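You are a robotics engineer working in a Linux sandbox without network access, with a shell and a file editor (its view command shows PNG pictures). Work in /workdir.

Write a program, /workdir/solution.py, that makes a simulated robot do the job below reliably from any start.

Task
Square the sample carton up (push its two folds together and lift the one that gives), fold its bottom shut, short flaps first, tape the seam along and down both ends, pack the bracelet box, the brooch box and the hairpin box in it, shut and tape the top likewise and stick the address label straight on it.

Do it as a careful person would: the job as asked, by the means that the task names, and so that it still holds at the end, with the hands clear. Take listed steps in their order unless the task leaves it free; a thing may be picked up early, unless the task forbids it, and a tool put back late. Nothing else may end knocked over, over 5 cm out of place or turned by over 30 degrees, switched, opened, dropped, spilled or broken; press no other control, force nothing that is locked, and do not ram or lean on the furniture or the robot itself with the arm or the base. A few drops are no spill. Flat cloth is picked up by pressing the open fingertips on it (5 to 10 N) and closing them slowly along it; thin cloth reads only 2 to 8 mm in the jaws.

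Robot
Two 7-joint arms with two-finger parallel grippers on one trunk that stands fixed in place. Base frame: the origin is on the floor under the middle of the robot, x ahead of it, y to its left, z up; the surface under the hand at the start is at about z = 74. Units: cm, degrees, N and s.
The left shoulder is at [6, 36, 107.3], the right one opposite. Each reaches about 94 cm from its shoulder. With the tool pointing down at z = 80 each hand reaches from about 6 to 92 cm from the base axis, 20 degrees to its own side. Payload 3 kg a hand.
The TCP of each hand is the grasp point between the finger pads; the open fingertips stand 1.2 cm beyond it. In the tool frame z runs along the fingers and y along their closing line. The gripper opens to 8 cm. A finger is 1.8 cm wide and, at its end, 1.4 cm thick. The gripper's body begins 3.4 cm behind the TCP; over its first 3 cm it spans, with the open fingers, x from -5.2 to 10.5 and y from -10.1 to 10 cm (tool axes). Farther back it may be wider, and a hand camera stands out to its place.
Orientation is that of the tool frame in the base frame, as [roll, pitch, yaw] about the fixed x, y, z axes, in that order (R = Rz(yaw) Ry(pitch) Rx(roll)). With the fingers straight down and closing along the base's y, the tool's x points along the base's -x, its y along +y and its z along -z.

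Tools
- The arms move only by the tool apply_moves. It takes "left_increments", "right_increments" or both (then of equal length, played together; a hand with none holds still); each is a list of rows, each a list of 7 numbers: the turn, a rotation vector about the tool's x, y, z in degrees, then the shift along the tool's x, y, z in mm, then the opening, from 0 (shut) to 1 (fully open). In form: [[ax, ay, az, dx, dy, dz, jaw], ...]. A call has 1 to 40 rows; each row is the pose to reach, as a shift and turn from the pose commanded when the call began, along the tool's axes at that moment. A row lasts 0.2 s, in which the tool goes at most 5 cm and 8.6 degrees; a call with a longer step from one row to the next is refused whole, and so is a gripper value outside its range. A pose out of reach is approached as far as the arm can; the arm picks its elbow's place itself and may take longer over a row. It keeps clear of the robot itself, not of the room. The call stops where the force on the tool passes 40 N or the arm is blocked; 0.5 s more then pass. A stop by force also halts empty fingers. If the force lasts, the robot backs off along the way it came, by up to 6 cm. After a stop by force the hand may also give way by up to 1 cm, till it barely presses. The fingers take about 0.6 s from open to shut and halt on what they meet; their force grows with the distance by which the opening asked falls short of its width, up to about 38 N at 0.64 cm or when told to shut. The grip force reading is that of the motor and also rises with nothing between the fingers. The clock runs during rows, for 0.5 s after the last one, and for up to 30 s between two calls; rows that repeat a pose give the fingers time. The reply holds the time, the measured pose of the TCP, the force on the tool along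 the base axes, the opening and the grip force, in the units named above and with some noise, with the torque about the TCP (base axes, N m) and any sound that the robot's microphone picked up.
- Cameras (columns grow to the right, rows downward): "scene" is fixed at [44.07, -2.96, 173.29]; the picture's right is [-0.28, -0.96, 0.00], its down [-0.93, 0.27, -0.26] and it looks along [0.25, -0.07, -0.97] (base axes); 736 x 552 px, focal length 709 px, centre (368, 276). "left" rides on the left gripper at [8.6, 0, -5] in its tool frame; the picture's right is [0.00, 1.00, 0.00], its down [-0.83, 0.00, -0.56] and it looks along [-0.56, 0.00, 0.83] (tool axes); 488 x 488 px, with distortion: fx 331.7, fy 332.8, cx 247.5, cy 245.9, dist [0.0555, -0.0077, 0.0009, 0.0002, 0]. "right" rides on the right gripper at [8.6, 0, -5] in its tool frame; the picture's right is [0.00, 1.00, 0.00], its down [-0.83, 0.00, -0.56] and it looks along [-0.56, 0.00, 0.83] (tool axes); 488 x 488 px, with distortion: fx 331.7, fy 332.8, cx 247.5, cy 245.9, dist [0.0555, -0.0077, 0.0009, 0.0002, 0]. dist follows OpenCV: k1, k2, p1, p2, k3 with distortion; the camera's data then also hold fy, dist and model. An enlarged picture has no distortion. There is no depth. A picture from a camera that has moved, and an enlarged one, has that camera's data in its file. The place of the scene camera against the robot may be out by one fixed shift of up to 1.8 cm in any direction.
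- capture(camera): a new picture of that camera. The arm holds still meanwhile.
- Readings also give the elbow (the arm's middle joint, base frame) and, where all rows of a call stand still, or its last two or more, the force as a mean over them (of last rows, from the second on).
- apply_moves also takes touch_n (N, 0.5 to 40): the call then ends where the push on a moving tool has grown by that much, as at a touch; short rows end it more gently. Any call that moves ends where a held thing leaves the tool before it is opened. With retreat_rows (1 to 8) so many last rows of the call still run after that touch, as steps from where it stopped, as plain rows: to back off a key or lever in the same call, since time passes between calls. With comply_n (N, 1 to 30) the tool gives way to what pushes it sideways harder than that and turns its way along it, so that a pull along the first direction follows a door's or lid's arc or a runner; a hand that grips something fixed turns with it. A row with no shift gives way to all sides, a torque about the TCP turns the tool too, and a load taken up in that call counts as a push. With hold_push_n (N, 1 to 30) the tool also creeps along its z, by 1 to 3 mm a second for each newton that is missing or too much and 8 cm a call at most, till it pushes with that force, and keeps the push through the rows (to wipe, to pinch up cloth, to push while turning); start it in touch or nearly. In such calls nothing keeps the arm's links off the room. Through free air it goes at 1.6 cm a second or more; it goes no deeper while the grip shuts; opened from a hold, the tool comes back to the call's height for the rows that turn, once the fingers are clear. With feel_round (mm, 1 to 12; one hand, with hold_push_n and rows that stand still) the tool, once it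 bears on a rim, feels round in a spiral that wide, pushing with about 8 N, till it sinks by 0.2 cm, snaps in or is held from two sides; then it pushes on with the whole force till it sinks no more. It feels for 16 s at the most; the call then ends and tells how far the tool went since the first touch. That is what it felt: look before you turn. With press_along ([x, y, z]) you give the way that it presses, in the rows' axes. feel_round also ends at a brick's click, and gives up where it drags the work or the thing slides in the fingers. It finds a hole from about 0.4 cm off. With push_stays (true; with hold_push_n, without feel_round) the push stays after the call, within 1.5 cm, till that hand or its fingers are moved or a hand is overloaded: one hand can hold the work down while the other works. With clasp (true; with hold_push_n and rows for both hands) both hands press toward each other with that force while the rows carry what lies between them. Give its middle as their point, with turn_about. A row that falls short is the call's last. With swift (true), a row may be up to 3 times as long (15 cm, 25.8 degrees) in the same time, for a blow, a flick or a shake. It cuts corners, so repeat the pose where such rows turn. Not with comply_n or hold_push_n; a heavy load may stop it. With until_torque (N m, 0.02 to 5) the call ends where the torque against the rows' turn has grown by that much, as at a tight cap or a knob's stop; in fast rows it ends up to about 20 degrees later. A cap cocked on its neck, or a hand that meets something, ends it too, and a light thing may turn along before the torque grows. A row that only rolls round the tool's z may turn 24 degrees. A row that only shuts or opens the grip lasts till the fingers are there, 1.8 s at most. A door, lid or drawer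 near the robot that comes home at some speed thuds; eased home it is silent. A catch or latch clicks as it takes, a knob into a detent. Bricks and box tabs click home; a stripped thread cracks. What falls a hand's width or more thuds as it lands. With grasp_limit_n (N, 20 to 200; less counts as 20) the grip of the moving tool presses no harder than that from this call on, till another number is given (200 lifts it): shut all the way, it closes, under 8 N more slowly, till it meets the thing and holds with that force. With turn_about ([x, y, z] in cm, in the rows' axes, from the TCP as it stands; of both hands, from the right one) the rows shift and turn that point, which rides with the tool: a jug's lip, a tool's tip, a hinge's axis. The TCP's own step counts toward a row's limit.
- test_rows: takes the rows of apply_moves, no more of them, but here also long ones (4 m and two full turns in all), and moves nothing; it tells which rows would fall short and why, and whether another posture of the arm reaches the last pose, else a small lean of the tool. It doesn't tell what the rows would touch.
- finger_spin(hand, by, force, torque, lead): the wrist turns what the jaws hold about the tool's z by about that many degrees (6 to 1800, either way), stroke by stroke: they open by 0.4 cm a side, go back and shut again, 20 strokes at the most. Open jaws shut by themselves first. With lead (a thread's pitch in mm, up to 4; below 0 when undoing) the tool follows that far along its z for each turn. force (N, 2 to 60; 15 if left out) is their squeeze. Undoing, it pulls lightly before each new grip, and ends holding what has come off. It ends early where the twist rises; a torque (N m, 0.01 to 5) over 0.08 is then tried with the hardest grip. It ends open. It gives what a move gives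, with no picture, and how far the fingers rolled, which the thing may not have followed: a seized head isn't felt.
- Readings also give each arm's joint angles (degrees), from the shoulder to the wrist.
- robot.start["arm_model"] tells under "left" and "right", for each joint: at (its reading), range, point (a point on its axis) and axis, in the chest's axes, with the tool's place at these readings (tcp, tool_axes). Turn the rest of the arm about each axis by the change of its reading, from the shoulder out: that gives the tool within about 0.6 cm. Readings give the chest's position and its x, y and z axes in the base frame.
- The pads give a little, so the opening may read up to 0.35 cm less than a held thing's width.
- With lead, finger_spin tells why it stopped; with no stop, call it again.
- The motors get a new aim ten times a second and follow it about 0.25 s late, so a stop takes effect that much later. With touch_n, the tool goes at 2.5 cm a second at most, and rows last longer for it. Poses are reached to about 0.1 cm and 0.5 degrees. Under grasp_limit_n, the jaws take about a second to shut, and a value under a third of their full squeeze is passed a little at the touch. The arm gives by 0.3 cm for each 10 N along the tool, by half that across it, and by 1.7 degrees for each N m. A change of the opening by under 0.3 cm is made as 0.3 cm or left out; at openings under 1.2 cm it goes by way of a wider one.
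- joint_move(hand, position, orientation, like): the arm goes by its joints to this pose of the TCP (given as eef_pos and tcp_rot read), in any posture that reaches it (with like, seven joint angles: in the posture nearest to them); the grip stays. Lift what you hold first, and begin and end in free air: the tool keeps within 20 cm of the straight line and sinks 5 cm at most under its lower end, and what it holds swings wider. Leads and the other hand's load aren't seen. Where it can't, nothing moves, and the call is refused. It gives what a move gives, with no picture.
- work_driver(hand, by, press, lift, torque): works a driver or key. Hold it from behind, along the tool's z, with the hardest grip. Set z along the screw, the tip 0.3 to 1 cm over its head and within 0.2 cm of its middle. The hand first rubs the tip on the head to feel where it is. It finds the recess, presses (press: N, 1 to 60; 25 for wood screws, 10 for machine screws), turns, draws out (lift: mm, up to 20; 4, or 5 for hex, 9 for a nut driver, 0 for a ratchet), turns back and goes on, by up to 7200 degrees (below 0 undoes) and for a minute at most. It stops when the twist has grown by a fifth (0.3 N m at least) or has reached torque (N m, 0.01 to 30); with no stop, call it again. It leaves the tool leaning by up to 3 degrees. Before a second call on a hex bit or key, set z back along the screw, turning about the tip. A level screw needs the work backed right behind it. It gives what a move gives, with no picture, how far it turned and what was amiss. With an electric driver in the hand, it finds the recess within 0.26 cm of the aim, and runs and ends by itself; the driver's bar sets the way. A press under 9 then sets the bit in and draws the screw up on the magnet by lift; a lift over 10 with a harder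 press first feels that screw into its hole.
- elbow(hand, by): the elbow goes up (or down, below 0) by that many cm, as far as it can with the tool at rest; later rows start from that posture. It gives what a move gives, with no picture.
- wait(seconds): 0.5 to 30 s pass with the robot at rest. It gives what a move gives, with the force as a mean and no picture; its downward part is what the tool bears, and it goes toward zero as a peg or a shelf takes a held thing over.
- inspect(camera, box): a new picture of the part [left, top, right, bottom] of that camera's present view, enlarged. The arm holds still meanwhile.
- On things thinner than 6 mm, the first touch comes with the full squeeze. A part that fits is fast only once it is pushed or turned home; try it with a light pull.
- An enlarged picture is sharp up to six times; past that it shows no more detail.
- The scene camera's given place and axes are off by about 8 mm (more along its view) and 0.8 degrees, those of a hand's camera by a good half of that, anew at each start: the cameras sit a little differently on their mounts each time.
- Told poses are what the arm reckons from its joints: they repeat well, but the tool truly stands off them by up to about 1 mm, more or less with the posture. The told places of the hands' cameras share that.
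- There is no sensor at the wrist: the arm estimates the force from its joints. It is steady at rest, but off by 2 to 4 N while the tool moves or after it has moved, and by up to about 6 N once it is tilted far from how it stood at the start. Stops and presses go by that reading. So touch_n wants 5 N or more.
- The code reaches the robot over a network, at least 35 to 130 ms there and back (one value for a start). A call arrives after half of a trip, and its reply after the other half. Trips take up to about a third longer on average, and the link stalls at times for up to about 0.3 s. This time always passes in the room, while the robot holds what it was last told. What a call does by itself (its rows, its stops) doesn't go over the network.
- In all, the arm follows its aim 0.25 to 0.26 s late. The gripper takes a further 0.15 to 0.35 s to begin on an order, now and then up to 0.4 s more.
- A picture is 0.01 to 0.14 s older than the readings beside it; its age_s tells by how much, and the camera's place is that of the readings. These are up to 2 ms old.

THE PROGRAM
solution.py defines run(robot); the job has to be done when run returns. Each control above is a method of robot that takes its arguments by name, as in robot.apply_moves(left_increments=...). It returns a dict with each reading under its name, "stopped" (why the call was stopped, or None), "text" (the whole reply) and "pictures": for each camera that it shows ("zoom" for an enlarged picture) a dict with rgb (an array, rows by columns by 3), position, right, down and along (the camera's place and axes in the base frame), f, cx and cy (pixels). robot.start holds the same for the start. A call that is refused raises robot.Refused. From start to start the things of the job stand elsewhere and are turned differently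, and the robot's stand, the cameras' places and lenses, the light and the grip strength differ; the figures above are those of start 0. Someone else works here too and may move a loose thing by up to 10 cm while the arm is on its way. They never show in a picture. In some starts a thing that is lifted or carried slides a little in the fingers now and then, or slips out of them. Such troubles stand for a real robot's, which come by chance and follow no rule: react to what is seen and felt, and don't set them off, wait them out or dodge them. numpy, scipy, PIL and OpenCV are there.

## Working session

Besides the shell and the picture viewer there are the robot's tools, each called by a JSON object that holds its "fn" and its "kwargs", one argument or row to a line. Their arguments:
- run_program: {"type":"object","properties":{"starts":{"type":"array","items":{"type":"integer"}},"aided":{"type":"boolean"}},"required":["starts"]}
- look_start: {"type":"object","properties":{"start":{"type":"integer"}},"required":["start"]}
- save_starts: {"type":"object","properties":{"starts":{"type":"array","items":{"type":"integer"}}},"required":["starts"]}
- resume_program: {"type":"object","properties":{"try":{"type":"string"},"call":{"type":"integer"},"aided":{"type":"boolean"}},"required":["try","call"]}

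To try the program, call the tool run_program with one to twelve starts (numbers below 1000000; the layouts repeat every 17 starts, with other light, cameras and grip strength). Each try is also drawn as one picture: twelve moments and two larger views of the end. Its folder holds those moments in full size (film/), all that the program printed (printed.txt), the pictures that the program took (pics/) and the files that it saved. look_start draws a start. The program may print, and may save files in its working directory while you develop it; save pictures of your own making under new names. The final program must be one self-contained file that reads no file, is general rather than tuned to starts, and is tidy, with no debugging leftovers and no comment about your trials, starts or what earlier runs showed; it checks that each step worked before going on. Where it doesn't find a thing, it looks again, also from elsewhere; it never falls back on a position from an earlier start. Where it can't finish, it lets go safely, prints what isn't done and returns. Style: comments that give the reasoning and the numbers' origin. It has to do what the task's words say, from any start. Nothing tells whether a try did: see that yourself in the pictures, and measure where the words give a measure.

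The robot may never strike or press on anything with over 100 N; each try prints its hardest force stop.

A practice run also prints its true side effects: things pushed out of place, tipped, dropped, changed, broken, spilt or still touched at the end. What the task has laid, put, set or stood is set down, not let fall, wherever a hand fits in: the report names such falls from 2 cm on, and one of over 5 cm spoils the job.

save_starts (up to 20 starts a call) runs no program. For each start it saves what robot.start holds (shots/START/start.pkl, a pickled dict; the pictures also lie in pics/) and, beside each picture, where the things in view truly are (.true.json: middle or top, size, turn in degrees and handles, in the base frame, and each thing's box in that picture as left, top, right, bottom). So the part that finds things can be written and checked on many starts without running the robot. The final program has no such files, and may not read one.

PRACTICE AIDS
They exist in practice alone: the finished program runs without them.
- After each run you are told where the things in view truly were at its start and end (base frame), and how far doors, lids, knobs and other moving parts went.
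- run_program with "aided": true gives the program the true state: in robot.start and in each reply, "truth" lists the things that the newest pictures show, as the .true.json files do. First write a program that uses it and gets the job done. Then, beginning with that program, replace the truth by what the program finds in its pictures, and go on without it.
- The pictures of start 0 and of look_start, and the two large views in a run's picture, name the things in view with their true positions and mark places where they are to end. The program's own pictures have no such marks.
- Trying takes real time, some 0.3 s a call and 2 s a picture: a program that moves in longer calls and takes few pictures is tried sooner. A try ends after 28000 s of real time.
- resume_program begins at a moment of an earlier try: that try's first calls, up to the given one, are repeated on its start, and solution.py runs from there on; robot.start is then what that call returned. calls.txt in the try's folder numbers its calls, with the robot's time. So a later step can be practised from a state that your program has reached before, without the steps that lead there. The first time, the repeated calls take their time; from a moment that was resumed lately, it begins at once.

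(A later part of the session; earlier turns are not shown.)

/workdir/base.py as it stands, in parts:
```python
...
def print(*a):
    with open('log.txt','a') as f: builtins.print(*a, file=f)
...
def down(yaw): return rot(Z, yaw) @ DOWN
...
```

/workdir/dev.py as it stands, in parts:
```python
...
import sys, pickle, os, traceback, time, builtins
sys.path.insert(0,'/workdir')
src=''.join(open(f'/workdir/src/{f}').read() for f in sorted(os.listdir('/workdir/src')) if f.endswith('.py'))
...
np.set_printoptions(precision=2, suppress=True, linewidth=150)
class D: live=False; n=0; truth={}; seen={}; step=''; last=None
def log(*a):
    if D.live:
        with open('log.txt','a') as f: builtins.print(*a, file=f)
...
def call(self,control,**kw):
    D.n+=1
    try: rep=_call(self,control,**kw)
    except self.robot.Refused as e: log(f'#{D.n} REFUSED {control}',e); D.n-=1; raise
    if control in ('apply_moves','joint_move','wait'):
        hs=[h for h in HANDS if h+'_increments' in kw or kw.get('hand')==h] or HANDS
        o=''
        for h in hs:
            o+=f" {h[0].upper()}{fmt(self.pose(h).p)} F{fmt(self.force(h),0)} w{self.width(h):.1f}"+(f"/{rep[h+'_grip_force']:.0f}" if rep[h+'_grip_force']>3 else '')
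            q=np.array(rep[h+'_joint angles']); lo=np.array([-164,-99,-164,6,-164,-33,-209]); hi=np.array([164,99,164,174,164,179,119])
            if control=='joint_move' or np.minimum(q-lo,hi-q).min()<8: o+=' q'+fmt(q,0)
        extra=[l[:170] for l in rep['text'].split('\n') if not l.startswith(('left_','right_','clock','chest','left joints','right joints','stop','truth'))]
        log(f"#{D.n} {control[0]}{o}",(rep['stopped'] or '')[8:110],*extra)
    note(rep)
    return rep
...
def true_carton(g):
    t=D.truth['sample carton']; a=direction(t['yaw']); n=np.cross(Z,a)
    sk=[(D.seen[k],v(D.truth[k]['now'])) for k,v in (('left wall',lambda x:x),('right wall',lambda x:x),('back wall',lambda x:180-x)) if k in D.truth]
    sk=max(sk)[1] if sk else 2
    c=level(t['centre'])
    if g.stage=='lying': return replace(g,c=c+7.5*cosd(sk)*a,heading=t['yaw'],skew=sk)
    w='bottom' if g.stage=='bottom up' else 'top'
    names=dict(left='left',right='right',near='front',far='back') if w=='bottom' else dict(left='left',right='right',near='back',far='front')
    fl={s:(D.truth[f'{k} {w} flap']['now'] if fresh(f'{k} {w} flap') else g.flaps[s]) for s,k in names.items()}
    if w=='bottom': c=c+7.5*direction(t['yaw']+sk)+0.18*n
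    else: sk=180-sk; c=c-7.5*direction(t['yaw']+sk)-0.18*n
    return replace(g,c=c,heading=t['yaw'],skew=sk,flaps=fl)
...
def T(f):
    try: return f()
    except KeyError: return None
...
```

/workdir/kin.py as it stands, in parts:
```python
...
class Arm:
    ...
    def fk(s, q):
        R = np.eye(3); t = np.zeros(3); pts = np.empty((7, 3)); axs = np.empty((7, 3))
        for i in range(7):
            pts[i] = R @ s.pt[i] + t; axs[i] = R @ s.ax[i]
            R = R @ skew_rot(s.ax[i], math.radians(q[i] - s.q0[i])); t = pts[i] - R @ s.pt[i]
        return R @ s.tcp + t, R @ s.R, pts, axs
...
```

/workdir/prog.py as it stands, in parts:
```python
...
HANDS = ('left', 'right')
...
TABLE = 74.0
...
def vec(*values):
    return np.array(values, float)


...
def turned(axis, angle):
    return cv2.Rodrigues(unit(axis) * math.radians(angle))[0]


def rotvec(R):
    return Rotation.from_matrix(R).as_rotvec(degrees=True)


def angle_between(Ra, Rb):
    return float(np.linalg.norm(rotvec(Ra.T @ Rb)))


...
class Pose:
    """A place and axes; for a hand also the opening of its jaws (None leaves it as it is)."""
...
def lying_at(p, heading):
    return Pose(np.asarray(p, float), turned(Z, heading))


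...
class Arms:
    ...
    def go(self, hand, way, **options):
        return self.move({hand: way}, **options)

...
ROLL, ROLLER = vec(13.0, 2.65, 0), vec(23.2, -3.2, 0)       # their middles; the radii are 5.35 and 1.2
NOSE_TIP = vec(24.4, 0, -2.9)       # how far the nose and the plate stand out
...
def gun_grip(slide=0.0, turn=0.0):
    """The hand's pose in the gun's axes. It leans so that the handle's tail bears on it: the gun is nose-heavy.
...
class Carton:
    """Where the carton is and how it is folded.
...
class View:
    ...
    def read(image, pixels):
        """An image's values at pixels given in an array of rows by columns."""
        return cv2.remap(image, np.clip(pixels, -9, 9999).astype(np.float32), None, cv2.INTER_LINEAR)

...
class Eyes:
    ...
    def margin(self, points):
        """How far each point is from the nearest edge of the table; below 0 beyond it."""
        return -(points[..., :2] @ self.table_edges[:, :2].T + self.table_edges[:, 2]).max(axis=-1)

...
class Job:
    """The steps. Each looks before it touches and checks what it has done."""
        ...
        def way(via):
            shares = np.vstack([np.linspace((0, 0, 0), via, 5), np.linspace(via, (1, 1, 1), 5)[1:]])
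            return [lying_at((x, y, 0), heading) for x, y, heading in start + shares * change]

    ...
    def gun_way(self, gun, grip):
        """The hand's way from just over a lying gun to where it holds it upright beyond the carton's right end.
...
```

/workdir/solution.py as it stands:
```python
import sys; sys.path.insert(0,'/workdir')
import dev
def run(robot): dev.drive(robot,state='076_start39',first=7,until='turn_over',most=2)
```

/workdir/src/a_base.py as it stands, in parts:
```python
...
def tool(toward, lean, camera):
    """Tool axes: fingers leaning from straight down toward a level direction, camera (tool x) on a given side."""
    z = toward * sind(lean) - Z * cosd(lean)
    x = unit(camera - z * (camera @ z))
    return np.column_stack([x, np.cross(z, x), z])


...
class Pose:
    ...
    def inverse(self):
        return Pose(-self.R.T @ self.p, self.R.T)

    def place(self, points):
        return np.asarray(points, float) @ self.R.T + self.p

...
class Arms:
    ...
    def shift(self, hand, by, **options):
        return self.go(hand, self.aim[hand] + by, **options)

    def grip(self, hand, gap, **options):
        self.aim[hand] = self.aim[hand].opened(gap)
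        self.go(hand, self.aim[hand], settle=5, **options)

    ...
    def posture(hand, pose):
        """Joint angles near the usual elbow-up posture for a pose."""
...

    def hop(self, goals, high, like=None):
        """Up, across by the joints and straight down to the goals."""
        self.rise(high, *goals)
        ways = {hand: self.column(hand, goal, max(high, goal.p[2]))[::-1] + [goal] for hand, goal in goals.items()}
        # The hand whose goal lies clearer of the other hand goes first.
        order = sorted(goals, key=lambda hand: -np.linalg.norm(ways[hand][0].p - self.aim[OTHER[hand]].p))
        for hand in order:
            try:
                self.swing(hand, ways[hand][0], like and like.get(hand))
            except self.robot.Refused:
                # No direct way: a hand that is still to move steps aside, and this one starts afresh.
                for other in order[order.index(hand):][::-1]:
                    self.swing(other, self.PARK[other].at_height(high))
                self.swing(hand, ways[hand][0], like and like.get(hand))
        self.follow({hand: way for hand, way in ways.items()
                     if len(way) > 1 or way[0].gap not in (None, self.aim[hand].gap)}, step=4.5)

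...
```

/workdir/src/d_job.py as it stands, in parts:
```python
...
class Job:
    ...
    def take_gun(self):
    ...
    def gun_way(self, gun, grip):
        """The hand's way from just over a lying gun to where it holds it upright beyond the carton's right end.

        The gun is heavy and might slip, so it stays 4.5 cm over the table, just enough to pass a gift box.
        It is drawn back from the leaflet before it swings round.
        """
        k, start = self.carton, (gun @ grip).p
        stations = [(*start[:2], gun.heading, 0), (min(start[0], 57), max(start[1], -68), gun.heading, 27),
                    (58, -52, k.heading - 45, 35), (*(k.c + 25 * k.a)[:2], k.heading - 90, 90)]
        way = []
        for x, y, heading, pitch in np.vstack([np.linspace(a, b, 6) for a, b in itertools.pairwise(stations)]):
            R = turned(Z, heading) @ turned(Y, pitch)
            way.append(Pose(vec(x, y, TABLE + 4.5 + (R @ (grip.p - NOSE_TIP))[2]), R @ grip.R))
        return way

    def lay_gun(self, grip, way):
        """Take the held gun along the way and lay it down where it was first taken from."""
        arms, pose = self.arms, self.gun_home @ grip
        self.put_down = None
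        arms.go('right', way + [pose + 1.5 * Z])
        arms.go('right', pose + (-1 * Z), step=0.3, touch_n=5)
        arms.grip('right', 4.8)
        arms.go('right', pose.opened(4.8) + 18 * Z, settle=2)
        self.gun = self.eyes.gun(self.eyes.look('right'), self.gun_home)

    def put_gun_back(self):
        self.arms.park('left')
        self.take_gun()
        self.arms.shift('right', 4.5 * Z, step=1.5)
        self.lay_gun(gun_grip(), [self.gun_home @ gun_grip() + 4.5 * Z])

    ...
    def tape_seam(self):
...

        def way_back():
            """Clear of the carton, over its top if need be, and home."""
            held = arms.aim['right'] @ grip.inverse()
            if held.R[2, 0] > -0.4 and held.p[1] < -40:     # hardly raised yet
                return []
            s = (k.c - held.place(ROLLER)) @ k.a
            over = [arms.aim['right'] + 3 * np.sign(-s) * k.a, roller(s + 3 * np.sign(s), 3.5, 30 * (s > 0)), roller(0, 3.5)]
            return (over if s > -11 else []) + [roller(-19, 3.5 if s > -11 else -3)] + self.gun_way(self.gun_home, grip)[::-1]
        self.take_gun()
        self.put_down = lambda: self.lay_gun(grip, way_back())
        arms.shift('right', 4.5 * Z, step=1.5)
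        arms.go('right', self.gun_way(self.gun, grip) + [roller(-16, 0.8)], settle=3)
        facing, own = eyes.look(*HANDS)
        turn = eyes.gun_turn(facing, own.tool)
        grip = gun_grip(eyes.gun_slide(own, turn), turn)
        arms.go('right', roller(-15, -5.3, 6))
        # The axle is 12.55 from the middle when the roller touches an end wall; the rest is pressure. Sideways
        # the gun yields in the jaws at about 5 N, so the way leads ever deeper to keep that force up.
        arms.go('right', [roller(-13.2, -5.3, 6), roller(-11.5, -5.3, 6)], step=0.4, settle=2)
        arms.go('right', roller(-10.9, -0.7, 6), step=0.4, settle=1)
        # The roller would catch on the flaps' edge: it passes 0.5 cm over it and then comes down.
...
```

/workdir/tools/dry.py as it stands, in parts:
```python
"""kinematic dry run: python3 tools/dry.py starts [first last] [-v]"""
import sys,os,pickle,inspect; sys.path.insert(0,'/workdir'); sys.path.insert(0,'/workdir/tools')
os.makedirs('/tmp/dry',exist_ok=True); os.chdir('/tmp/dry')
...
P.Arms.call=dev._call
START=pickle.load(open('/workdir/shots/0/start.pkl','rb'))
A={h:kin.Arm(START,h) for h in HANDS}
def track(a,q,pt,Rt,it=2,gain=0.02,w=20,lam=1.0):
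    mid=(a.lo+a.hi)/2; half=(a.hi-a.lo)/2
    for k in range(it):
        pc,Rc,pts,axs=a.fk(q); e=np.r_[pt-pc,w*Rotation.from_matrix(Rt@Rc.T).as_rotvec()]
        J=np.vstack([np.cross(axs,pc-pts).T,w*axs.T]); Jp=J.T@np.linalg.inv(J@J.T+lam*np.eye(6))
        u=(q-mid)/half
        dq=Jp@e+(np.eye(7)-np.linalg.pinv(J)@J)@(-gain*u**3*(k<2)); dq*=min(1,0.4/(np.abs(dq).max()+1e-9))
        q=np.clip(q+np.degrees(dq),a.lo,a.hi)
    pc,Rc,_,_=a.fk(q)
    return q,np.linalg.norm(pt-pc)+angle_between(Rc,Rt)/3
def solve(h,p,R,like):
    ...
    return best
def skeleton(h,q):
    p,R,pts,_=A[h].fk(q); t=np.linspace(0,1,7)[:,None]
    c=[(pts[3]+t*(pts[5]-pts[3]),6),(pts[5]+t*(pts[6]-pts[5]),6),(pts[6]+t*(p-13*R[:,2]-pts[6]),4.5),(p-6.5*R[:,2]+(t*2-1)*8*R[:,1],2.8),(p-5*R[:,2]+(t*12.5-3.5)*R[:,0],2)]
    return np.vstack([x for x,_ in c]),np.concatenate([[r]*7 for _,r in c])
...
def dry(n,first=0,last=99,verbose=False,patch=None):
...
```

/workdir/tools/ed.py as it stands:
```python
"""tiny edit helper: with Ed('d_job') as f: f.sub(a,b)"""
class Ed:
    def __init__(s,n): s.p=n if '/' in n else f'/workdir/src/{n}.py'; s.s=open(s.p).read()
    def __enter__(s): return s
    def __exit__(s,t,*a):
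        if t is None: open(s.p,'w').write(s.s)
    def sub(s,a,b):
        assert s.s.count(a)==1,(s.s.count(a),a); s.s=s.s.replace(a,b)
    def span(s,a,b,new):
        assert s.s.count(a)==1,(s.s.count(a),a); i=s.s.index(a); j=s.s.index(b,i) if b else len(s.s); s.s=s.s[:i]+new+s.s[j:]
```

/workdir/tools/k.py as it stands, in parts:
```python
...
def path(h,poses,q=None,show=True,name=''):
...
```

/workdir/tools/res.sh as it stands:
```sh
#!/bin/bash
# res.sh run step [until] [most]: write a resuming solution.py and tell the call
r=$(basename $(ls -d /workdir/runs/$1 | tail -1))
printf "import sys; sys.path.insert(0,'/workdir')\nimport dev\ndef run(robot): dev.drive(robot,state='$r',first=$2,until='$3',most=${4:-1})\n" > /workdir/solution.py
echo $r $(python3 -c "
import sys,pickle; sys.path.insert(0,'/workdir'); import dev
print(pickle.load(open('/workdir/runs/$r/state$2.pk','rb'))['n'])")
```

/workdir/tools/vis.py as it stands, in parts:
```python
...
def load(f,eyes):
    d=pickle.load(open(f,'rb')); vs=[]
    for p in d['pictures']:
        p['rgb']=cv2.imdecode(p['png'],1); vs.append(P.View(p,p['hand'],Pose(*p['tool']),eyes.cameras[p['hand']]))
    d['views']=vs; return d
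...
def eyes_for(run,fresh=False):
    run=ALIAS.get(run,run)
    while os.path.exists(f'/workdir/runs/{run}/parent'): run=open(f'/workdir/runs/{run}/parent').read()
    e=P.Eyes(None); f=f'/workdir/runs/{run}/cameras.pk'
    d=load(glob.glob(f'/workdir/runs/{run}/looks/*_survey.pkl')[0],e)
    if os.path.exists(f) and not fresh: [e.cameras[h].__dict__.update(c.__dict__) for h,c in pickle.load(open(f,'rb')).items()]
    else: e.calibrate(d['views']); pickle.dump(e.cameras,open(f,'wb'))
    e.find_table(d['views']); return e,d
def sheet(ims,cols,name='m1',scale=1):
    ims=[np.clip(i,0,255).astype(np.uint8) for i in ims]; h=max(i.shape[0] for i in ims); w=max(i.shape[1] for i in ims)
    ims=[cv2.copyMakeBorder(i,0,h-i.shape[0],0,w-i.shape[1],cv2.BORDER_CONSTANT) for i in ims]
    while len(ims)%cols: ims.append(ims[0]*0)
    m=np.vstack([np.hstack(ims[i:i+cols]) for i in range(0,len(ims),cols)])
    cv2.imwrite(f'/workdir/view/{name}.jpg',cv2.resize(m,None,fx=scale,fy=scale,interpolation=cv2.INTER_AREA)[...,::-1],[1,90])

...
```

```bash
cd /workdir; grep -E "^#1(6[6-9]|7[0-9]|8[0-6]) " runs/076_start44/log.txt | grep " q" | cut -c1-120; cat > /tmp/k1.py <<'EOF'
import sys,pickle; sys.path.insert(0,'/workdir'); sys.path.insert(0,'/workdir/tools')
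import dev,kin
from prog import *
import prog as P
from builtins import print
fmt=dev.fmt
START=pickle.load(open('/workdir/shots/0/start.pkl','rb')); A={h:kin.Arm(START,h) for h in HANDS}
src=open('/workdir/tools/dry.py').read(); exec(src[src.index('def track'):src.index('def skeleton')])
a=A['right']
for q in ([-80,80,85,125,-115,16,33],[-111,60,99,133,-80,51,-142],[-75,26,76,145,-28,-27,-18],[-91,64,99,126,-71,19,8]): print(q,fmt(a.fk(vec(*q))[2][3]))
class J: pass
j=J(); j.carton=k=Carton(vec(55.3,-13.7,0),-58,'bottom up',88); grip=gun_grip()
def roller(s,up,lean=0,top=91.4):
    R = turned(-k.n, lean) @ np.column_stack([-Z, k.a, -k.n]); return Pose(k.c - s * k.a + (top + up) * Z - R @ ROLLER, R) @ grip
def run(q,poses,gain):
    last=Pose(*a.fk(q)[:2]); m=99;E=0
    for g in poses:
        c=max(1,int(max(np.linalg.norm(g.p-last.p)/2,angle_between(g.R,last.R)/4))); rv=rotvec(last.R.T@g.R)
        for i in range(1,c+1):
            q,e=track(a,q,last.p+(g.p-last.p)*i/c,last.R@Rotation.from_rotvec(rv*i/c,degrees=True).as_matrix(),3,gain); m=min(m,a.margin(q)); E=max(E,e)
        last=g
    print('   ',fmt(q,0),'elbow',fmt(a.fk(q)[2][3],0),f'm{m:.0f} e{E:.1f}'); return q
gun=lying_at((55.8,-53.1,76.9),-8); way=P.Job.gun_way(j,gun,grip)
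for gain in (0,0.02):
  for like in ([-68,45,38,120,-90,10,-130],[-111,60,99,133,-80,51,-142],[-100,80,85,125,-100,60,-140]):
    q=solve('right',way[0].p,way[0].R,like); print(gain,fmt(q,0),fmt(a.fk(q)[2][3],0))
    for part in (way[1:6],way[6:12],way[12:],[roller(-16,.8)],[roller(-11,-5.3,6)],[roller(-11,1),roller(-2,1),roller(3,1,20),roller(9,1,50),roller(12,-5,66)]): q=run(q,part,gain)
EOF
python3 /tmp/k1.py; grep -n "elbow" runs/077_start39/calls.txt | head -3; sed -n '200,204p' runs/077_start39/calls.txt | cut -c1-200
```

```text
#173 j L[62.2 -8.5 98.9] F[-1 0 2] w3.4 q[4 56 46 61 -4 86 -108] 
#186 j R[56.0 -62.4 100.9] F[0 -1 -4] w2.2/34 q[-118 60 92 130 -61 46 -187] 
[-80, 80, 85, 125, -115, 16, 33] [19.5 -65.3 112.1]
[-111, 60, 99, 133, -80, 51, -142] [4.0 -63.9 124.2]
[-75, 26, 76, 145, -28, -27, -18] [17.8 -49.0 134.8]
[-91, 64, 99, 126, -71, 19, 8] [13.7 -64.0 122.3]
0 [-69 39 40 126 -100 10 -115] [20 -57 128]
    [-83 29 65 127 -37 46 -165] elbow [16 -53 133] m42 e0.0
    [-73 19 55 127 -11 43 -89] elbow [17 -48 136] m44 e0.0
    [-77 60 85 135 34 -19 -96] elbow [20 -61 122] m14 e0.0
    [-88 39 105 138 47 -11 -85] elbow [15 -54 133] m15 e0.0
    [-73 51 98 146 38 -33 -86] elbow [21 -56 128] m0 e1.3
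    [-55 -61 127 118 102 -33 -87] elbow [-6 -8 118] m0 e9.0
0 [-97 73 70 129 -112 45 -130] [10 -68 114]
    [-95 63 85 123 -70 71 -148] elbow [12 -65 121] m29 e0.0
    [-95 53 82 123 -53 61 -61] elbow [12 -63 125] m36 e0.0
    [-70 45 60 132 -49 -21 -12] elbow [21 -57 127] m12 e0.0
    [-89 36 87 137 -49 -11 1] elbow [15 -55 133] m13 e0.0
    [-67 16 70 147 -32 -33 -5] elbow [17 -43 137] m0 e0.0
    [-55 -61 127 119 102 -33 -87] elbow [-6 -8 118] m0 e15.1
0 [-101 83 74 130 -115 53 -134] [8 -69 109]
    [-95 73 89 123 -76 80 -146] elbow [11 -67 116] m18 e0.0
    [-96 66 87 122 -64 71 -56] elbow [11 -66 120] m26 e0.0
    [-81 72 75 121 -113 7 33] elbow [19 -65 115] m22 e0.0
    [-88 60 91 130 -96 10 33] elbow [15 -63 123] m29 e0.0
    [-84 66 91 135 -129 21 58] elbow [17 -64 120] m33 e0.0
    [-53 -26 118 133 -99 47 85] elbow [1 -18 134] m28 e0.0
0.02 [-69 39 40 126 -100 10 -115] [20 -57 128]
    [-83 29 65 127 -38 46 -165] elbow [16 -53 133] m42 e0.0
    [-73 19 55 127 -11 43 -89] elbow [17 -48 136] m44 e0.0
    [-77 61 86 134 38 -19 -100] elbow [20 -61 122] m14 e0.0
    [-88 39 105 137 50 -11 -88] elbow [15 -54 133] m14 e0.0
    [-73 52 98 146 39 -33 -88] elbow [21 -57 128] m0 e1.7
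    [-54 -62 126 118 103 -33 -87] elbow [-6 -8 118] m0 e8.8
0.02 [-97 73 70 129 -112 45 -130] [10 -68 114]
    [-95 61 84 124 -68 70 -149] elbow [12 -65 122] m30 e0.0
    [-93 45 79 124 -46 56 -65] elbow [13 -60 128] m38 e0.0
    [-74 49 67 135 -30 -19 -32] elbow [21 -59 126] m14 e0.0
    [-90 36 92 140 -26 -11 -19] elbow [14 -55 133] m15 e0.0
    [-74 22 80 149 -19 -30 -20] elbow [17 -47 136] m3 e0.0
    [-54 -62 127 118 103 -33 -87] elbow [-6 -8 118] m0 e14.4
0.02 [-101 83 74 130 -115 53 -134] [8 -69 109]
    [-95 70 87 123 -74 77 -147] elbow [11 -66 118] m19 e0.0
    [-95 54 83 123 -54 62 -61] elbow [12 -63 125] m29 e0.0
    [-70 45 61 132 -46 -20 -15] elbow [21 -57 127] m13 e0.0
    [-89 36 88 138 -45 -11 -2] elbow [15 -55 133] m14 e0.0
    [-69 16 71 148 -30 -32 -7] elbow [17 -44 137] m1 e0.0
    [-54 -62 127 118 103 -33 -87] elbow [-6 -8 118] m0 e14.4
200 462.1 s apply_moves
201 463.3 s apply_moves
202 471.9 s apply_moves
203 473.7 s apply_moves
204 473.8 s capture
```

```bash
cd /workdir; cat > /tmp/e3.py <<'EOF'
from ed import Ed
with Ed('a_base') as f:
    f.sub('''    def hop(self''','''    def lower_elbow(self, hand, z):
        """In straight moves the elbow creeps upward, which takes the wrist through its singular posture."""
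        by = z - self.readings[hand + '_elbow'][2]
        if by < -2:
            self.call('elbow', hand=hand, by=float(by))

    def hop(self''')
with Ed('d_job') as f:
    f.sub('''        """The hand's way from just over a lying gun to where it holds it upright beyond the carton's right end.''','''        """The hand's way, in three legs, from just over a lying gun to upright beyond the carton's right end.''')
    f.span('''        way = []
        for x, y, heading, pitch''','    def lay_gun','''
        def pose(x, y, heading, pitch):
            R = turned(Z, heading) @ turned(Y, pitch)
            return Pose(vec(x, y, TABLE + 4.5 + (R @ (grip.p - NOSE_TIP))[2]), R @ grip.R)
        return [[pose(*values) for values in np.linspace(a, b, 6)] for a, b in itertools.pairwise(stations)]

    def carry_gun(self, legs):
        for leg in legs:
            self.arms.go('right', leg)
            self.arms.lower_elbow('right', 112)

''')
    f.sub('''    def lay_gun(self, grip, way):
        """Take the held gun along the way and lay it down where it was first taken from."""
        arms, pose = self.arms, self.gun_home @ grip
        self.put_down = None
        arms.go('right', way + [pose + 1.5 * Z])
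''','''    def lay_gun(self, grip, legs):
        """Take the held gun along a way and lay it down where it was first taken from."""
        arms, pose = self.arms, self.gun_home @ grip
        self.put_down = None
        self.carry_gun(legs)
        arms.go('right', pose + 1.5 * Z)
''')
    f.sub("[self.gun_home @ gun_grip() + 4.5 * Z])","[[self.gun_home @ gun_grip() + 4.5 * Z]])")
    f.span('        def way_back():',"        facing, own",'''        def way_back():
            """Clear of the carton, over its top if need be, and home by the legs that the gun has come."""
            held = arms.aim['right'] @ grip.inverse()
            legs = [leg[::-1] for leg in self.gun_way(self.gun_home, grip)[::-1]]
            s = (k.c - held.place(ROLLER)) @ k.a
            if held.p[1] < -44:
                return legs[2 if held.heading > -45 else 1:]
            if s < -11:
                return [[roller(-19, -3)]] + legs
            return [[roller(s + 3, 3.5, 30), roller(0, 3.5), roller(-19, 3.5)]] + legs
        self.take_gun()
        self.put_down = lambda: self.lay_gun(grip, way_back())
        arms.shift('right', 4.5 * Z, step=1.5)
        self.carry_gun(self.gun_way(self.gun, grip))
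        arms.go('right', roller(-16, 0.8), settle=3)
''')
with Ed('/workdir/dev.py') as f:
    f.sub("if control in ('apply_moves','joint_move','wait'):","if control in ('apply_moves','joint_move','wait','elbow'):")
    f.sub("if control=='joint_move' or np.minimum(q-lo,hi-q).min()<8: o+=' q'+fmt(q,0)","if control in ('joint_move','elbow') or np.minimum(q-lo,hi-q).min()<8 or (D.q and h in D.q): o+=' q'+fmt(q,0)+f\" el{rep[h+'_elbow'][2]:.0f}\"")
    f.sub("class D: live=False;","class D: q=['right']; live=False;")
EOF
PYTHONPATH=tools python3 /tmp/e3.py && tools/res.sh 076_start39 7 turn_over 0
cat > tools/last.sh <<'EOF'
#!/bin/bash
# last.sh from_call [n lines] [cols]
r=$(ls -d /workdir/runs/* | sort -V | tail -1); basename $r
grep -v "^#  moved" $r/log.txt | sed -n "/^#$1 /,\$p" | sed 's/; the commanded pose.*//; s/the force on the tool changed by as much as was asked/TOUCH/' | cut -c1-${3:-150} | head -${2:-70}
EOF
chmod +x tools/last.sh
```

```text
076_start39 176
```

{"fn": "resume_program", "kwargs": {
  "try": "076_start39",
  "call": 176,
  "aided": true
}}

```text
start 39: the program ran to its end; ended at 565 s after 67 calls; force stops 0; side effects: none; picture: runs/078_start39/film.png
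truly, at the start (base frame, cm): sample carton middle [62.5, -17.8, 74.2], turned -71.0 degrees; bracelet box middle [71.6, 7.7, 75.6], turned -147.0 degrees; sample carton inside top [58.5, -19.2, 81.8], turned -71.0 degrees; brooch box middle [57.3, 6.3, 75.8], turned -18.0 degrees; hairpin box middle [60.4, 27.7, 75.5], turned -96.0 degrees; address label middle [82.8, 13.3, 81.5], turned -93.0 degrees; sample carton back bottom flap middle [59.3, -34.8, 75.1], turned to 0.0 degrees (shut 90.0, open 0.0); sample carton front bottom flap middle [54.3, -20.7, 74.2], turned to 0.0 degrees (shut 90.0, open 0.0); sample carton left bottom flap middle [53.5, -17.2, 74.8], turned to 0.0 degrees (shut 90.0, open 0.0); sample carton back wall middle [67.4, -32.0, 75.1], turned to 178.0 degrees (shut 90.0, open 0.0); sample carton left wall middle [61.3, -14.5, 74.8], turned to 2.0 degrees (shut 90.0, open 0.0); sample carton back top flap middle [75.6, -29.1, 75.1], turned to 0.0 degrees (shut 90.0, open 0.0); sample carton front top flap middle [70.6, -15.0, 74.2], turned to 0.0 degrees (shut 90.0, open 0.0); sample carton left top flap middle [69.1, -11.8, 74.8], turned to 0.0 degrees (shut 90.0, open 0.0); blue tape gun middle [65.3, -52.8, 76.9], turned -8.0 degrees; label feeder middle [85.4, 13.2, 77.7], turned -93.0 degrees
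truly, at the end (base frame, cm): sample carton middle [48.5, -17.5, 86.4], turned -58.0 degrees; bracelet box middle [44.1, 28.1, 75.6], turned -90.0 degrees; sample carton inside top [55.0, -13.4, 90.6], turned -58.0 degrees; brooch box middle [74.1, 30.0, 75.8], turned -90.0 degrees; hairpin box middle [60.4, 27.7, 75.5], turned -96.0 degrees; address label middle [82.8, 13.3, 81.5], turned -93.0 degrees; sample carton left bottom flap middle [51.1, -7.5, 90.2], turned to 99.2 degrees (shut 90.0, open 0.0); sample carton right bottom flap middle [59.3, -19.9, 90.1], turned to 100.4 degrees (shut 90.0, open 0.0); sample carton front bottom flap middle [51.7, -15.5, 91.2], turned to 90.5 degrees (shut 90.0, open 0.0); sample carton back bottom flap middle [58.6, -11.9, 91.2], turned to 90.6 degrees (shut 90.0, open 0.0); sample carton right wall middle [61.2, -23.1, 86.4], turned to 87.4 degrees (shut 90.0, open 0.0); sample carton left wall middle [49.2, -4.2, 86.4], turned to 87.4 degrees (shut 90.0, open 0.0); sample carton back wall middle [61.8, -9.8, 86.4], turned to 92.6 degrees (shut 90.0, open 0.0); sample carton right top flap middle [61.1, -23.1, 78.2], turned to 0.3 degrees (shut 90.0, open 0.0); sample carton left top flap middle [49.1, -4.2, 78.2], turned to -1.1 degrees (shut 90.0, open 0.0); sample carton front top flap middle [48.5, -17.5, 77.8], turned to -0.4 degrees (shut 90.0, open 0.0)
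truly, parts that move: sample carton back bottom flap turns from 90 (shut) to 0 (open) degrees: 0 at the start, -1.2 to 90.6 on the way, 90.6 at the end; sample carton front bottom flap turns from 90 (shut) to 0 (open) degrees: 0 at the start, -1 to 90.6 on the way, 90.5 at the end; sample carton left bottom flap turns from 90 (shut) to 0 (open) degrees: 0 at the start, 0 to 110.7 on the way, 99.2 at the end; sample carton back wall turns from 90 (shut) to 0 (open) degrees: 178 at the start, 92.6 to 178 on the way, 92.6 at the end; sample carton left wall turns from 90 (shut) to 0 (open) degrees: 2 at the start, 2 to 87.4 on the way, 87.4 at the end; sample carton back top flap turns from 90 (shut) to 0 (open) degrees: 0 at the start, 0 to 2 on the way, 1.6 at the end; sample carton front top flap turns from 90 (shut) to 0 (open) degrees: 0 at the start, -0.5 to 0.1 on the way, -0.4 at the end; sample carton left top flap turns from 90 (shut) to 0 (open) degrees: 0 at the start, -1.1 to 0 on the way, -1.1 at the end
Setback: there is no tape on the right end
```

```bash
cd /workdir; tools/last.sh 200
```

```text
078_start39
#200 a R[59.2 -53.7 76.9] F[1 -4 2] w2.2/22 q[-93 72 63 126 -119 38 -123] el113 
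#201 a R[59.2 -53.6 81.3] F[-1 -2 -4] w2.2/21 q[-96 68 68 129 -113 39 -125] el116 
#202 a R[56.9 -53.6 90.7] F[-0 -0 -3] w2.2/22 q[-95 59 83 124 -67 68 -149] el123 
#203 e R[57.0 -53.6 90.7] F[-0 -0 -3] w2.2/22 q[-95 59 83 124 -67 68 -149] el123 
#204 a R[58.0 -52.0 93.0] F[-1 -2 -4] w2.2/22 q[-94 48 80 124 -48 57 -64] el127 
#205 e R[58.0 -52.0 93.0] F[0 -2 -5] w2.2/22 q[-96 80 93 121 -74 82 -52] el113 
#206 a R[68.5 -34.9 99.4] F[1 -4 -5] w2.2/22 q[-84 82 80 124 -110 15 23] el110 
#207 a R[65.3 -30.0 111.9] F[1 -5 -8] w2.2/22 q[-87 74 95 131 -100 22 28] el117 
   gun turn 0.2 e0.70
   gun slide -0.07 e0.67 26.8 true [3.38 0.00 0.00] 26.8 roller err [-0.0 0.0 -0.0]
#210 a R[63.7 -27.4 106.1] F[-1 -4 -5] w2.2/22 q[-86 76 90 134 -122 24 42] el115 
#211 a R[61.9 -24.6 106.1] F[2 -7 -5] w2.2/22 q[-85 76 92 137 -127 28 47] el115 
#212 a R[61.6 -24.1 110.7] F[1 -6 -6] w2.3/22 q[-86 73 98 137 -119 29 45] el118  heard: rip
#213 a R[62.5 -25.4 113.0] F[-1 -4 -6] w2.2/22 q[-86 74 99 135 -107 27 39] el117 
#214 a R[62.4 -25.4 112.7] F[0 -5 7] w2.2/22 q[-86 74 98 135 -108 26 40] el117  heard: rip
#215 a R[57.8 -18.3 112.8] F[1 -6 6] w2.2/22 q[-83 73 103 141 -117 33 55] el118  heard: rip, rip
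#216 a L[58.4 7.3 103.4] F[2 0 -2] w3.4 
#217 j L[61.9 -7.1 99.0] F[1 -1 -1] w3.4 q[2 54 46 66 -2 84 -109] el121 
#218 a L[59.4 -8.6 93.9] F[1 0 0] w4.8 
#219 a L[59.3 -8.7 92.8] F[-5 3 19] w4.8 
   gun slide -0.10 e0.64 26.8 true [3.26 0.00 0.01] 26.6 roller err [-0.1 0.0 -0.1]
#221 a R[43.2 5.0 107.7] F[2 -2 -2] w2.2/22 q[-45 33 108 144 -121 73 69] el135  heard: rip, rip, rip, rip
#222 a R[40.0 10.1 99.3] F[-1 1 -5] w2.4/22 q[-2 26 73 138 -121 84 71] el135  heard: rip, rip
#223 a R[40.1 9.9 97.5] F[-4 0 -6] w2.5/22 q[-0 30 70 138 -123 87 72] el133 
#224 a R[43.6 4.4 104.1] F[-0 -4 -6] w2.4/22 q[-46 31 103 145 -124 64 83] el135 
#225 a R[42.3 6.3 104.5] F[2 -2 -5] w2.4/22 q[-42 31 103 143 -121 64 85] el135 
#226 a L[61.9 -7.1 99.9] F[-0 -2 -2] w4.8 
#227 a R[67.0 -32.5 114.7] F[-1 -2 -8] w2.2/22 q[-87 77 98 128 -92 26 20] el116  heard: snap
#228 e R[67.0 -32.5 114.7] F[-2 -3 -5] w2.2/22 q[-86 84 100 128 -96 32 19] el112 
#229 a R[58.0 -52.0 93.0] F[0 -3 -6] w2.2/22 q[-96 67 88 122 -64 71 -56] el119 
#230 e R[58.0 -52.0 92.9] F[-0 -4 -5] w2.2/22 q[-96 80 92 121 -73 82 -52] el113 
#231 a R[57.0 -53.5 90.7] F[0 -0 -5] w2.2/22 q[-95 81 92 122 -82 87 -144] el112 
#232 a R[59.1 -53.5 81.4] F[2 -1 -4] w2.2/22 q[-101 83 74 130 -115 53 -133] el109 
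#233 a R[59.2 -53.6 78.4] F[1 -2 -2] w2.2/22 q[-98 81 69 128 -117 49 -131] el109 
#234 a R[59.1 -53.6 77.0] F[3 -0 -3] w2.2/22 q[-98 82 68 127 -119 48 -130] el109 in row 8 (right hand): TOUCH
#235 a R[59.1 -53.6 77.0] F[3 -0 -0] w4.8 q[-98 82 68 127 -119 48 -130] el109 
#236 a R[59.1 -53.6 94.9] F[1 -2 1] w4.8 q[-106 72 90 134 -95 56 -138] el117 
   gun [56.0 -53.2] [0 0 -8] err[-0.1 0.0] -0.2 e0.77 c1.00 
#238 a L[61.9 -7.1 107.2] F[0 -0 -1] w4.8 R[59.2 -53.7 107.2] F[2 -3 -2] w4.8 q[-108 69 105 130 -80 66 -144] el121 
#239 j L[48.2 -2.7 107.2] F[3 1 -1] w4.8 q[41 4 1 113 0 62 -15] el138 
#240 j R[62.1 -24.7 107.2] F[1 -0 -0] w4.8 q[4 4 7 113 -0 63 -110] el138 
#241 a L[48.2 -2.8 107.2] F[2 1 -1] w8.0 R[62.1 -24.7 107.2] F[1 -0 -0] w8.0 q[4 4 7 113 -0 63 -110] el138 
   carton bot [55.1 -13.7] h-57.6 sk87 l111 r112 n90 f90 err[-0.1 -0.0] 0.4 e0.34 c0.00 
!! SETBACK #243 there is no tape on the right end tape_seam:1655
HALT 243
```

```bash
cd /workdir; cat > tools/look.py <<'EOF'
"""look.py run pattern [n last] [scale]: show dumps"""
import sys; sys.path.insert(0,'/workdir/tools')
from vis import *
run=os.path.basename(sorted(glob.glob(f'/workdir/runs/{sys.argv[1]}*'))[-1]); e,_=eyes_for(run); ims=[]
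for f in sorted(glob.glob(f'/workdir/runs/{run}/looks/*{sys.argv[2]}*.pkl'))[-int(sys.argv[3]) if len(sys.argv)>3 else -1:]:
    d=load(f,e); print(f[-18:]); ims+=[v.rgb*1.3 for v in d['views']]
sheet(ims,min(len(ims),4 if len(ims)<9 else 5),scale=float(sys.argv[4]) if len(sys.argv)>4 else 1)
EOF
python3 tools/look.py 078 carton 1 1.3; grep "^#203" runs/078_start39/log.txt
```

```text
ks/0243_carton.pkl
#203 e R[57.0 -53.6 90.7] F[-0 -0 -3] w2.2/22 q[-95 59 83 124 -67 68 -149] el123 
```

View /workdir/view/m1.jpg

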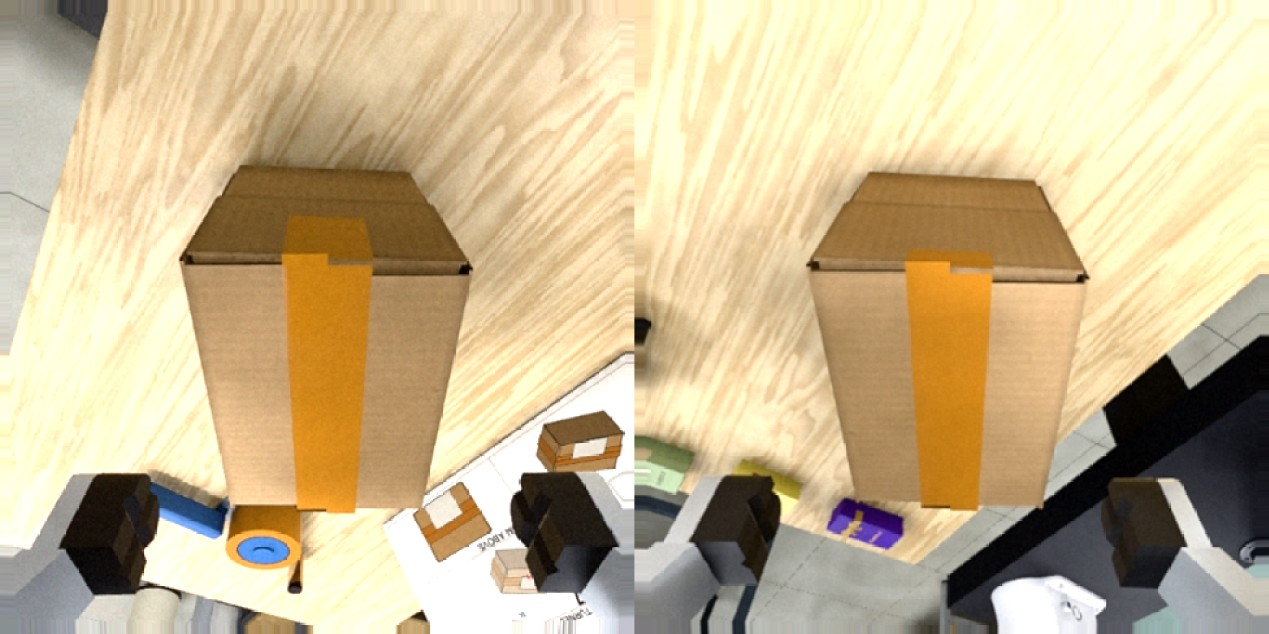

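```bash
cd /workdir; python3 - <<'EOF'
s=open('/tmp/k1.py').read(); s=s[:s.index('for gain in')]
s+='''
for top,c,h in ((91.4,(55,-14),-58),(84,(55,-15),-62),(84,(55,-10),-57)):
  k=Carton(vec(*c,0),h,'bottom up',88)
  for L in (-25,-40,-55):
    q=solve('right',roller(-16,.8,0,top).p,roller(-16,.8,0,top).R,[-87,74,95,131,-100,22,28]); print(top,L,fmt(q,0))
    for part in ([(-15,-5.3,L),(-12,-5.3,L)],[(-12,0,L),(-10.6,1,0),(-2,1,0)]): q=run(q,[roller(*p,top) for p in part],0.02)
'''
exec(s)
EOF
grep -h -A8 "heldgun" runs/076_start{35,39,40,44,46}/log.txt | grep -E "^#[0-9]+ a R" | grep -B2 -A0 "rip" | head -0; for r in 35 39 44 46; do echo == $r; grep -v "^#  " runs/076_start$r/log.txt | grep -B3 -A1 -m1 "rip" | cut -c1-90; done
```

```text
[-80, 80, 85, 125, -115, 16, 33] [19.5 -65.3 112.1]
[-111, 60, 99, 133, -80, 51, -142] [4.0 -63.9 124.2]
[-75, 26, 76, 145, -28, -27, -18] [17.8 -49.0 134.8]
[-91, 64, 99, 126, -71, 19, 8] [13.7 -64.0 122.3]
91.4 -25 [-88 74 95 131 -100 23 29]
    [-86 84 83 128 -80 15 17] elbow [16 -67 110] m11 e0.0
    [-86 60 102 140 -118 23 64] elbow [16 -62 124] m16 e0.0
91.4 -40 [-88 74 95 131 -100 23 29]
    [-87 94 82 124 -62 21 4] elbow [16 -67 104] m2 e0.0
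    [-87 53 102 138 -119 17 70] elbow [15 -60 128] m7 e0.0
91.4 -55 [-88 74 95 131 -100 23 29]
    [-87 99 80 119 -42 24 -6] elbow [16 -66 101] m0 e1.4
    [-116 12 124 150 -38 -26 15] elbow [11 -41 139] m2 e0.0
84 -25 [-90 81 88 134 -119 24 40]
    [-86 82 72 127 -95 5 28] elbow [16 -67 109] m12 e0.0
    [-84 74 94 144 -135 34 68] elbow [18 -65 117] m19 e0.0
84 -40 [-90 81 88 134 -119 24 40]
    [-90 96 73 125 -66 13 3] elbow [14 -67 102] m0 e0.4
    [-53 5 62 155 -23 -33 5] elbow [16 -37 138] m0 e5.0
84 -55 [-90 81 88 134 -119 24 40]
    [-90 99 72 121 -39 17 -15] elbow [14 -67 100] m0 e2.8
    [-66 10 77 155 -17 -33 -3] elbow [16 -39 138] m0 e4.1
84 -25 [-81 81 88 130 -119 24 39]
    [-78 84 72 123 -94 6 27] elbow [20 -65 108] m11 e0.0
    [-75 73 93 140 -134 33 68] elbow [22 -63 117] m17 e0.0
84 -40 [-81 81 88 130 -119 24 39]
    [-81 96 74 121 -66 13 3] elbow [19 -66 101] m0 e0.7
    [-37 9 53 151 -21 -33 2] elbow [18 -37 138] m0 e3.7
84 -55 [-81 81 88 130 -119 24 39]
    [-81 99 73 117 -37 17 -15] elbow [19 -65 100] m0 e3.1
    [-50 13 68 151 -14 -33 -6] elbow [18 -39 137] m0 e2.9
== 35
   heldgun [3.47 0.00 0.05] 27.0 true [3.32 0.00 -0.07] 26.1 roller err [-0.2 0.0 -0.4]
#217 a R[64.0 -28.3 106.0] F[-1 -1 -4] w2.2/37 
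#218 a R[62.2 -25.7 106.0] F[2 -6 -5] w2.2/37 
#219 a R[61.9 -25.1 110.6] F[3 -5 -7] w2.2/37  heard: rip, rip
#220 a R[62.7 -26.4 112.9] F[-0 -0 -4] w2.2/37 
== 39
   heldgun [3.47 0.00 0.05] 27.0 true [3.31 0.00 0.07] 27.3 roller err [-0.2 0.0 0.1]
#255 a R[63.5 -26.5 106.0] F[-1 -4 -5] w2.2/22 
#256 a R[61.7 -23.7 106.1] F[3 -9 -6] w2.2/22 
#257 a R[61.3 -23.1 110.6] F[3 -8 -7] w2.3/22  heard: rip
#258 a R[62.2 -24.5 113.0] F[-0 -4 -6] w2.2/22 
== 44
   heldgun [3.47 0.00 0.05] 27.0 true [3.49 0.00 0.06] 26.7 roller err [0.0 0.0 -0.1]
#166 a R[64.0 -28.6 106.0] F[1 -0 -3] w2.2/34 
#167 a R[62.3 -26.0 106.0] F[4 -4 -2] w2.2/34 
#168 a R[62.0 -25.5 110.6] F[4 -6 -5] w2.2/34  heard: rip, rip
#169 a R[62.8 -26.8 112.9] F[1 -0 -3] w2.2/34 
== 46
   heldgun [3.47 0.00 0.05] 27.0 true [3.34 0.00 0.14] 27.5 roller err [-0.1 0.0 0.3]
#165 a R[63.6 -28.6 106.0] F[0 -2 -1] w2.2/24 
#166 a R[61.9 -25.9 106.0] F[4 -7 -2] w2.2/24 
#167 a R[61.6 -25.4 110.7] F[1 -6 -4] w2.3/24  heard: rip, rip
#168 a R[62.4 -26.7 112.9] F[1 -5 -2] w2.2/24 
```

```bash
cd /workdir; cat > /tmp/e4.py <<'EOF'
from ed import Ed
with Ed('b_things') as f:
    f.sub("    tail = vec(-5, 0, 1.2)","    tail = vec(-3.2, 0, 1.2)")
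    f.sub("vec(3.47, 0, 0.08) - tail","vec(5.27, 0, 0.08) - tail")
with Ed('d_job') as f:
    f.sub("Pose(vec(3.5, 0, -0.15), tool(X, 29, X), 4.8)","Pose(vec(5.3, 0, -0.15), tool(X, 29, X), 4.8)")
    f.span("        arms.go('right', roller(-15, -5.3, 6))","        arms.go('right', roller(-10.6, 1.0), step=0.3","""        arms.go('right', roller(-15, -5.3, -10))
        # The axle is 12.55 from the middle when the roller touches an end wall; the rest is pressure. Sideways
        # the gun yields in the jaws at about 5 N, so the way leads ever deeper to keep that force up.
        arms.go('right', [roller(-13.2, -5.3, -10), roller(-11.1, -5.3, -10)], step=0.4, settle=2)
        arms.go('right', roller(-10.4, -0.7, -10), step=0.4, settle=1)
        # The roller would catch on the flaps' edge: it passes 0.5 cm over it and then comes down.
        arms.go('right', [roller(-12.2, -0.3, -5), roller(-12.2, 0.8), roller(-11.6, 1.8), roller(-10.6, 1.8)], step=0.4)
""")
    f.sub('''        for leg in legs:
            self.arms.go('right', leg)
            self.arms.lower_elbow('right', 112)
''','''        for leg in legs:
            self.arms.lower_elbow('right', 112)
            self.arms.go('right', leg)
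''')
EOF
PYTHONPATH=tools python3 /tmp/e4.py && tools/res.sh 076_start39 7 turn_over 0
```

```text
076_start39 176
```

{"fn": "resume_program", "kwargs": {
  "try": "076_start39",
  "call": 176,
  "aided": true
}}

```text
start 39: the program ran to its end; ended at 568 s after 68 calls; force stops 0; side effects: none; picture: runs/079_start39/film.png
truly, at the start (base frame, cm): sample carton middle [62.5, -17.8, 74.2], turned -71.0 degrees; bracelet box middle [71.6, 7.7, 75.6], turned -147.0 degrees; sample carton inside top [58.5, -19.2, 81.8], turned -71.0 degrees; brooch box middle [57.3, 6.3, 75.8], turned -18.0 degrees; hairpin box middle [60.4, 27.7, 75.5], turned -96.0 degrees; address label middle [82.8, 13.3, 81.5], turned -93.0 degrees; sample carton back bottom flap middle [59.3, -34.8, 75.1], turned to 0.0 degrees (shut 90.0, open 0.0); sample carton front bottom flap middle [54.3, -20.7, 74.2], turned to 0.0 degrees (shut 90.0, open 0.0); sample carton left bottom flap middle [53.5, -17.2, 74.8], turned to 0.0 degrees (shut 90.0, open 0.0); sample carton back wall middle [67.4, -32.0, 75.1], turned to 178.0 degrees (shut 90.0, open 0.0); sample carton left wall middle [61.3, -14.5, 74.8], turned to 2.0 degrees (shut 90.0, open 0.0); sample carton back top flap middle [75.6, -29.1, 75.1], turned to 0.0 degrees (shut 90.0, open 0.0); sample carton front top flap middle [70.6, -15.0, 74.2], turned to 0.0 degrees (shut 90.0, open 0.0); sample carton left top flap middle [69.1, -11.8, 74.8], turned to 0.0 degrees (shut 90.0, open 0.0); blue tape gun middle [65.3, -52.8, 76.9], turned -8.0 degrees; label feeder middle [85.4, 13.2, 77.7], turned -93.0 degrees
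truly, at the end (base frame, cm): sample carton middle [48.8, -17.3, 86.4], turned -57.0 degrees; bracelet box middle [44.1, 28.1, 75.6], turned -90.0 degrees; sample carton inside top [55.3, -13.2, 90.6], turned -57.0 degrees; brooch box middle [74.1, 30.0, 75.8], turned -90.0 degrees; hairpin box middle [60.4, 27.7, 75.5], turned -96.0 degrees; address label middle [82.8, 13.3, 81.5], turned -93.0 degrees; sample carton left bottom flap middle [51.4, -7.3, 90.4], turned to 97.1 degrees (shut 90.0, open 0.0); sample carton right bottom flap middle [59.6, -19.6, 90.3], turned to 98.4 degrees (shut 90.0, open 0.0); sample carton front bottom flap middle [52.0, -15.3, 91.2], turned to 90.5 degrees (shut 90.0, open 0.0); sample carton back bottom flap middle [58.9, -11.7, 91.2], turned to 90.5 degrees (shut 90.0, open 0.0); sample carton right wall middle [61.5, -22.9, 86.4], turned to 87.4 degrees (shut 90.0, open 0.0); sample carton left wall middle [49.5, -4.0, 86.4], turned to 87.4 degrees (shut 90.0, open 0.0); sample carton back wall middle [62.1, -9.6, 86.4], turned to 92.6 degrees (shut 90.0, open 0.0); sample carton right top flap middle [61.5, -22.9, 78.2], turned to 0.3 degrees (shut 90.0, open 0.0); sample carton left top flap middle [49.5, -4.0, 78.2], turned to -1.0 degrees (shut 90.0, open 0.0); sample carton front top flap middle [48.8, -17.3, 77.8], turned to -0.6 degrees (shut 90.0, open 0.0)
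truly, parts that move: sample carton back bottom flap turns from 90 (shut) to 0 (open) degrees: 0 at the start, -1.2 to 90.6 on the way, 90.5 at the end; sample carton front bottom flap turns from 90 (shut) to 0 (open) degrees: 0 at the start, -1 to 90.5 on the way, 90.5 at the end; sample carton left bottom flap turns from 90 (shut) to 0 (open) degrees: 0 at the start, 0 to 110.7 on the way, 97.1 at the end; sample carton back wall turns from 90 (shut) to 0 (open) degrees: 178 at the start, 92.6 to 178 on the way, 92.6 at the end; sample carton left wall turns from 90 (shut) to 0 (open) degrees: 2 at the start, 2 to 87.4 on the way, 87.4 at the end; sample carton back top flap turns from 90 (shut) to 0 (open) degrees: 0 at the start, 0 to 3 on the way, 1.9 at the end; sample carton front top flap turns from 90 (shut) to 0 (open) degrees: 0 at the start, -1.3 to 0.1 on the way, -0.6 at the end; sample carton left top flap turns from 90 (shut) to 0 (open) degrees: 0 at the start, -1.1 to 0 on the way, -1 at the end
```

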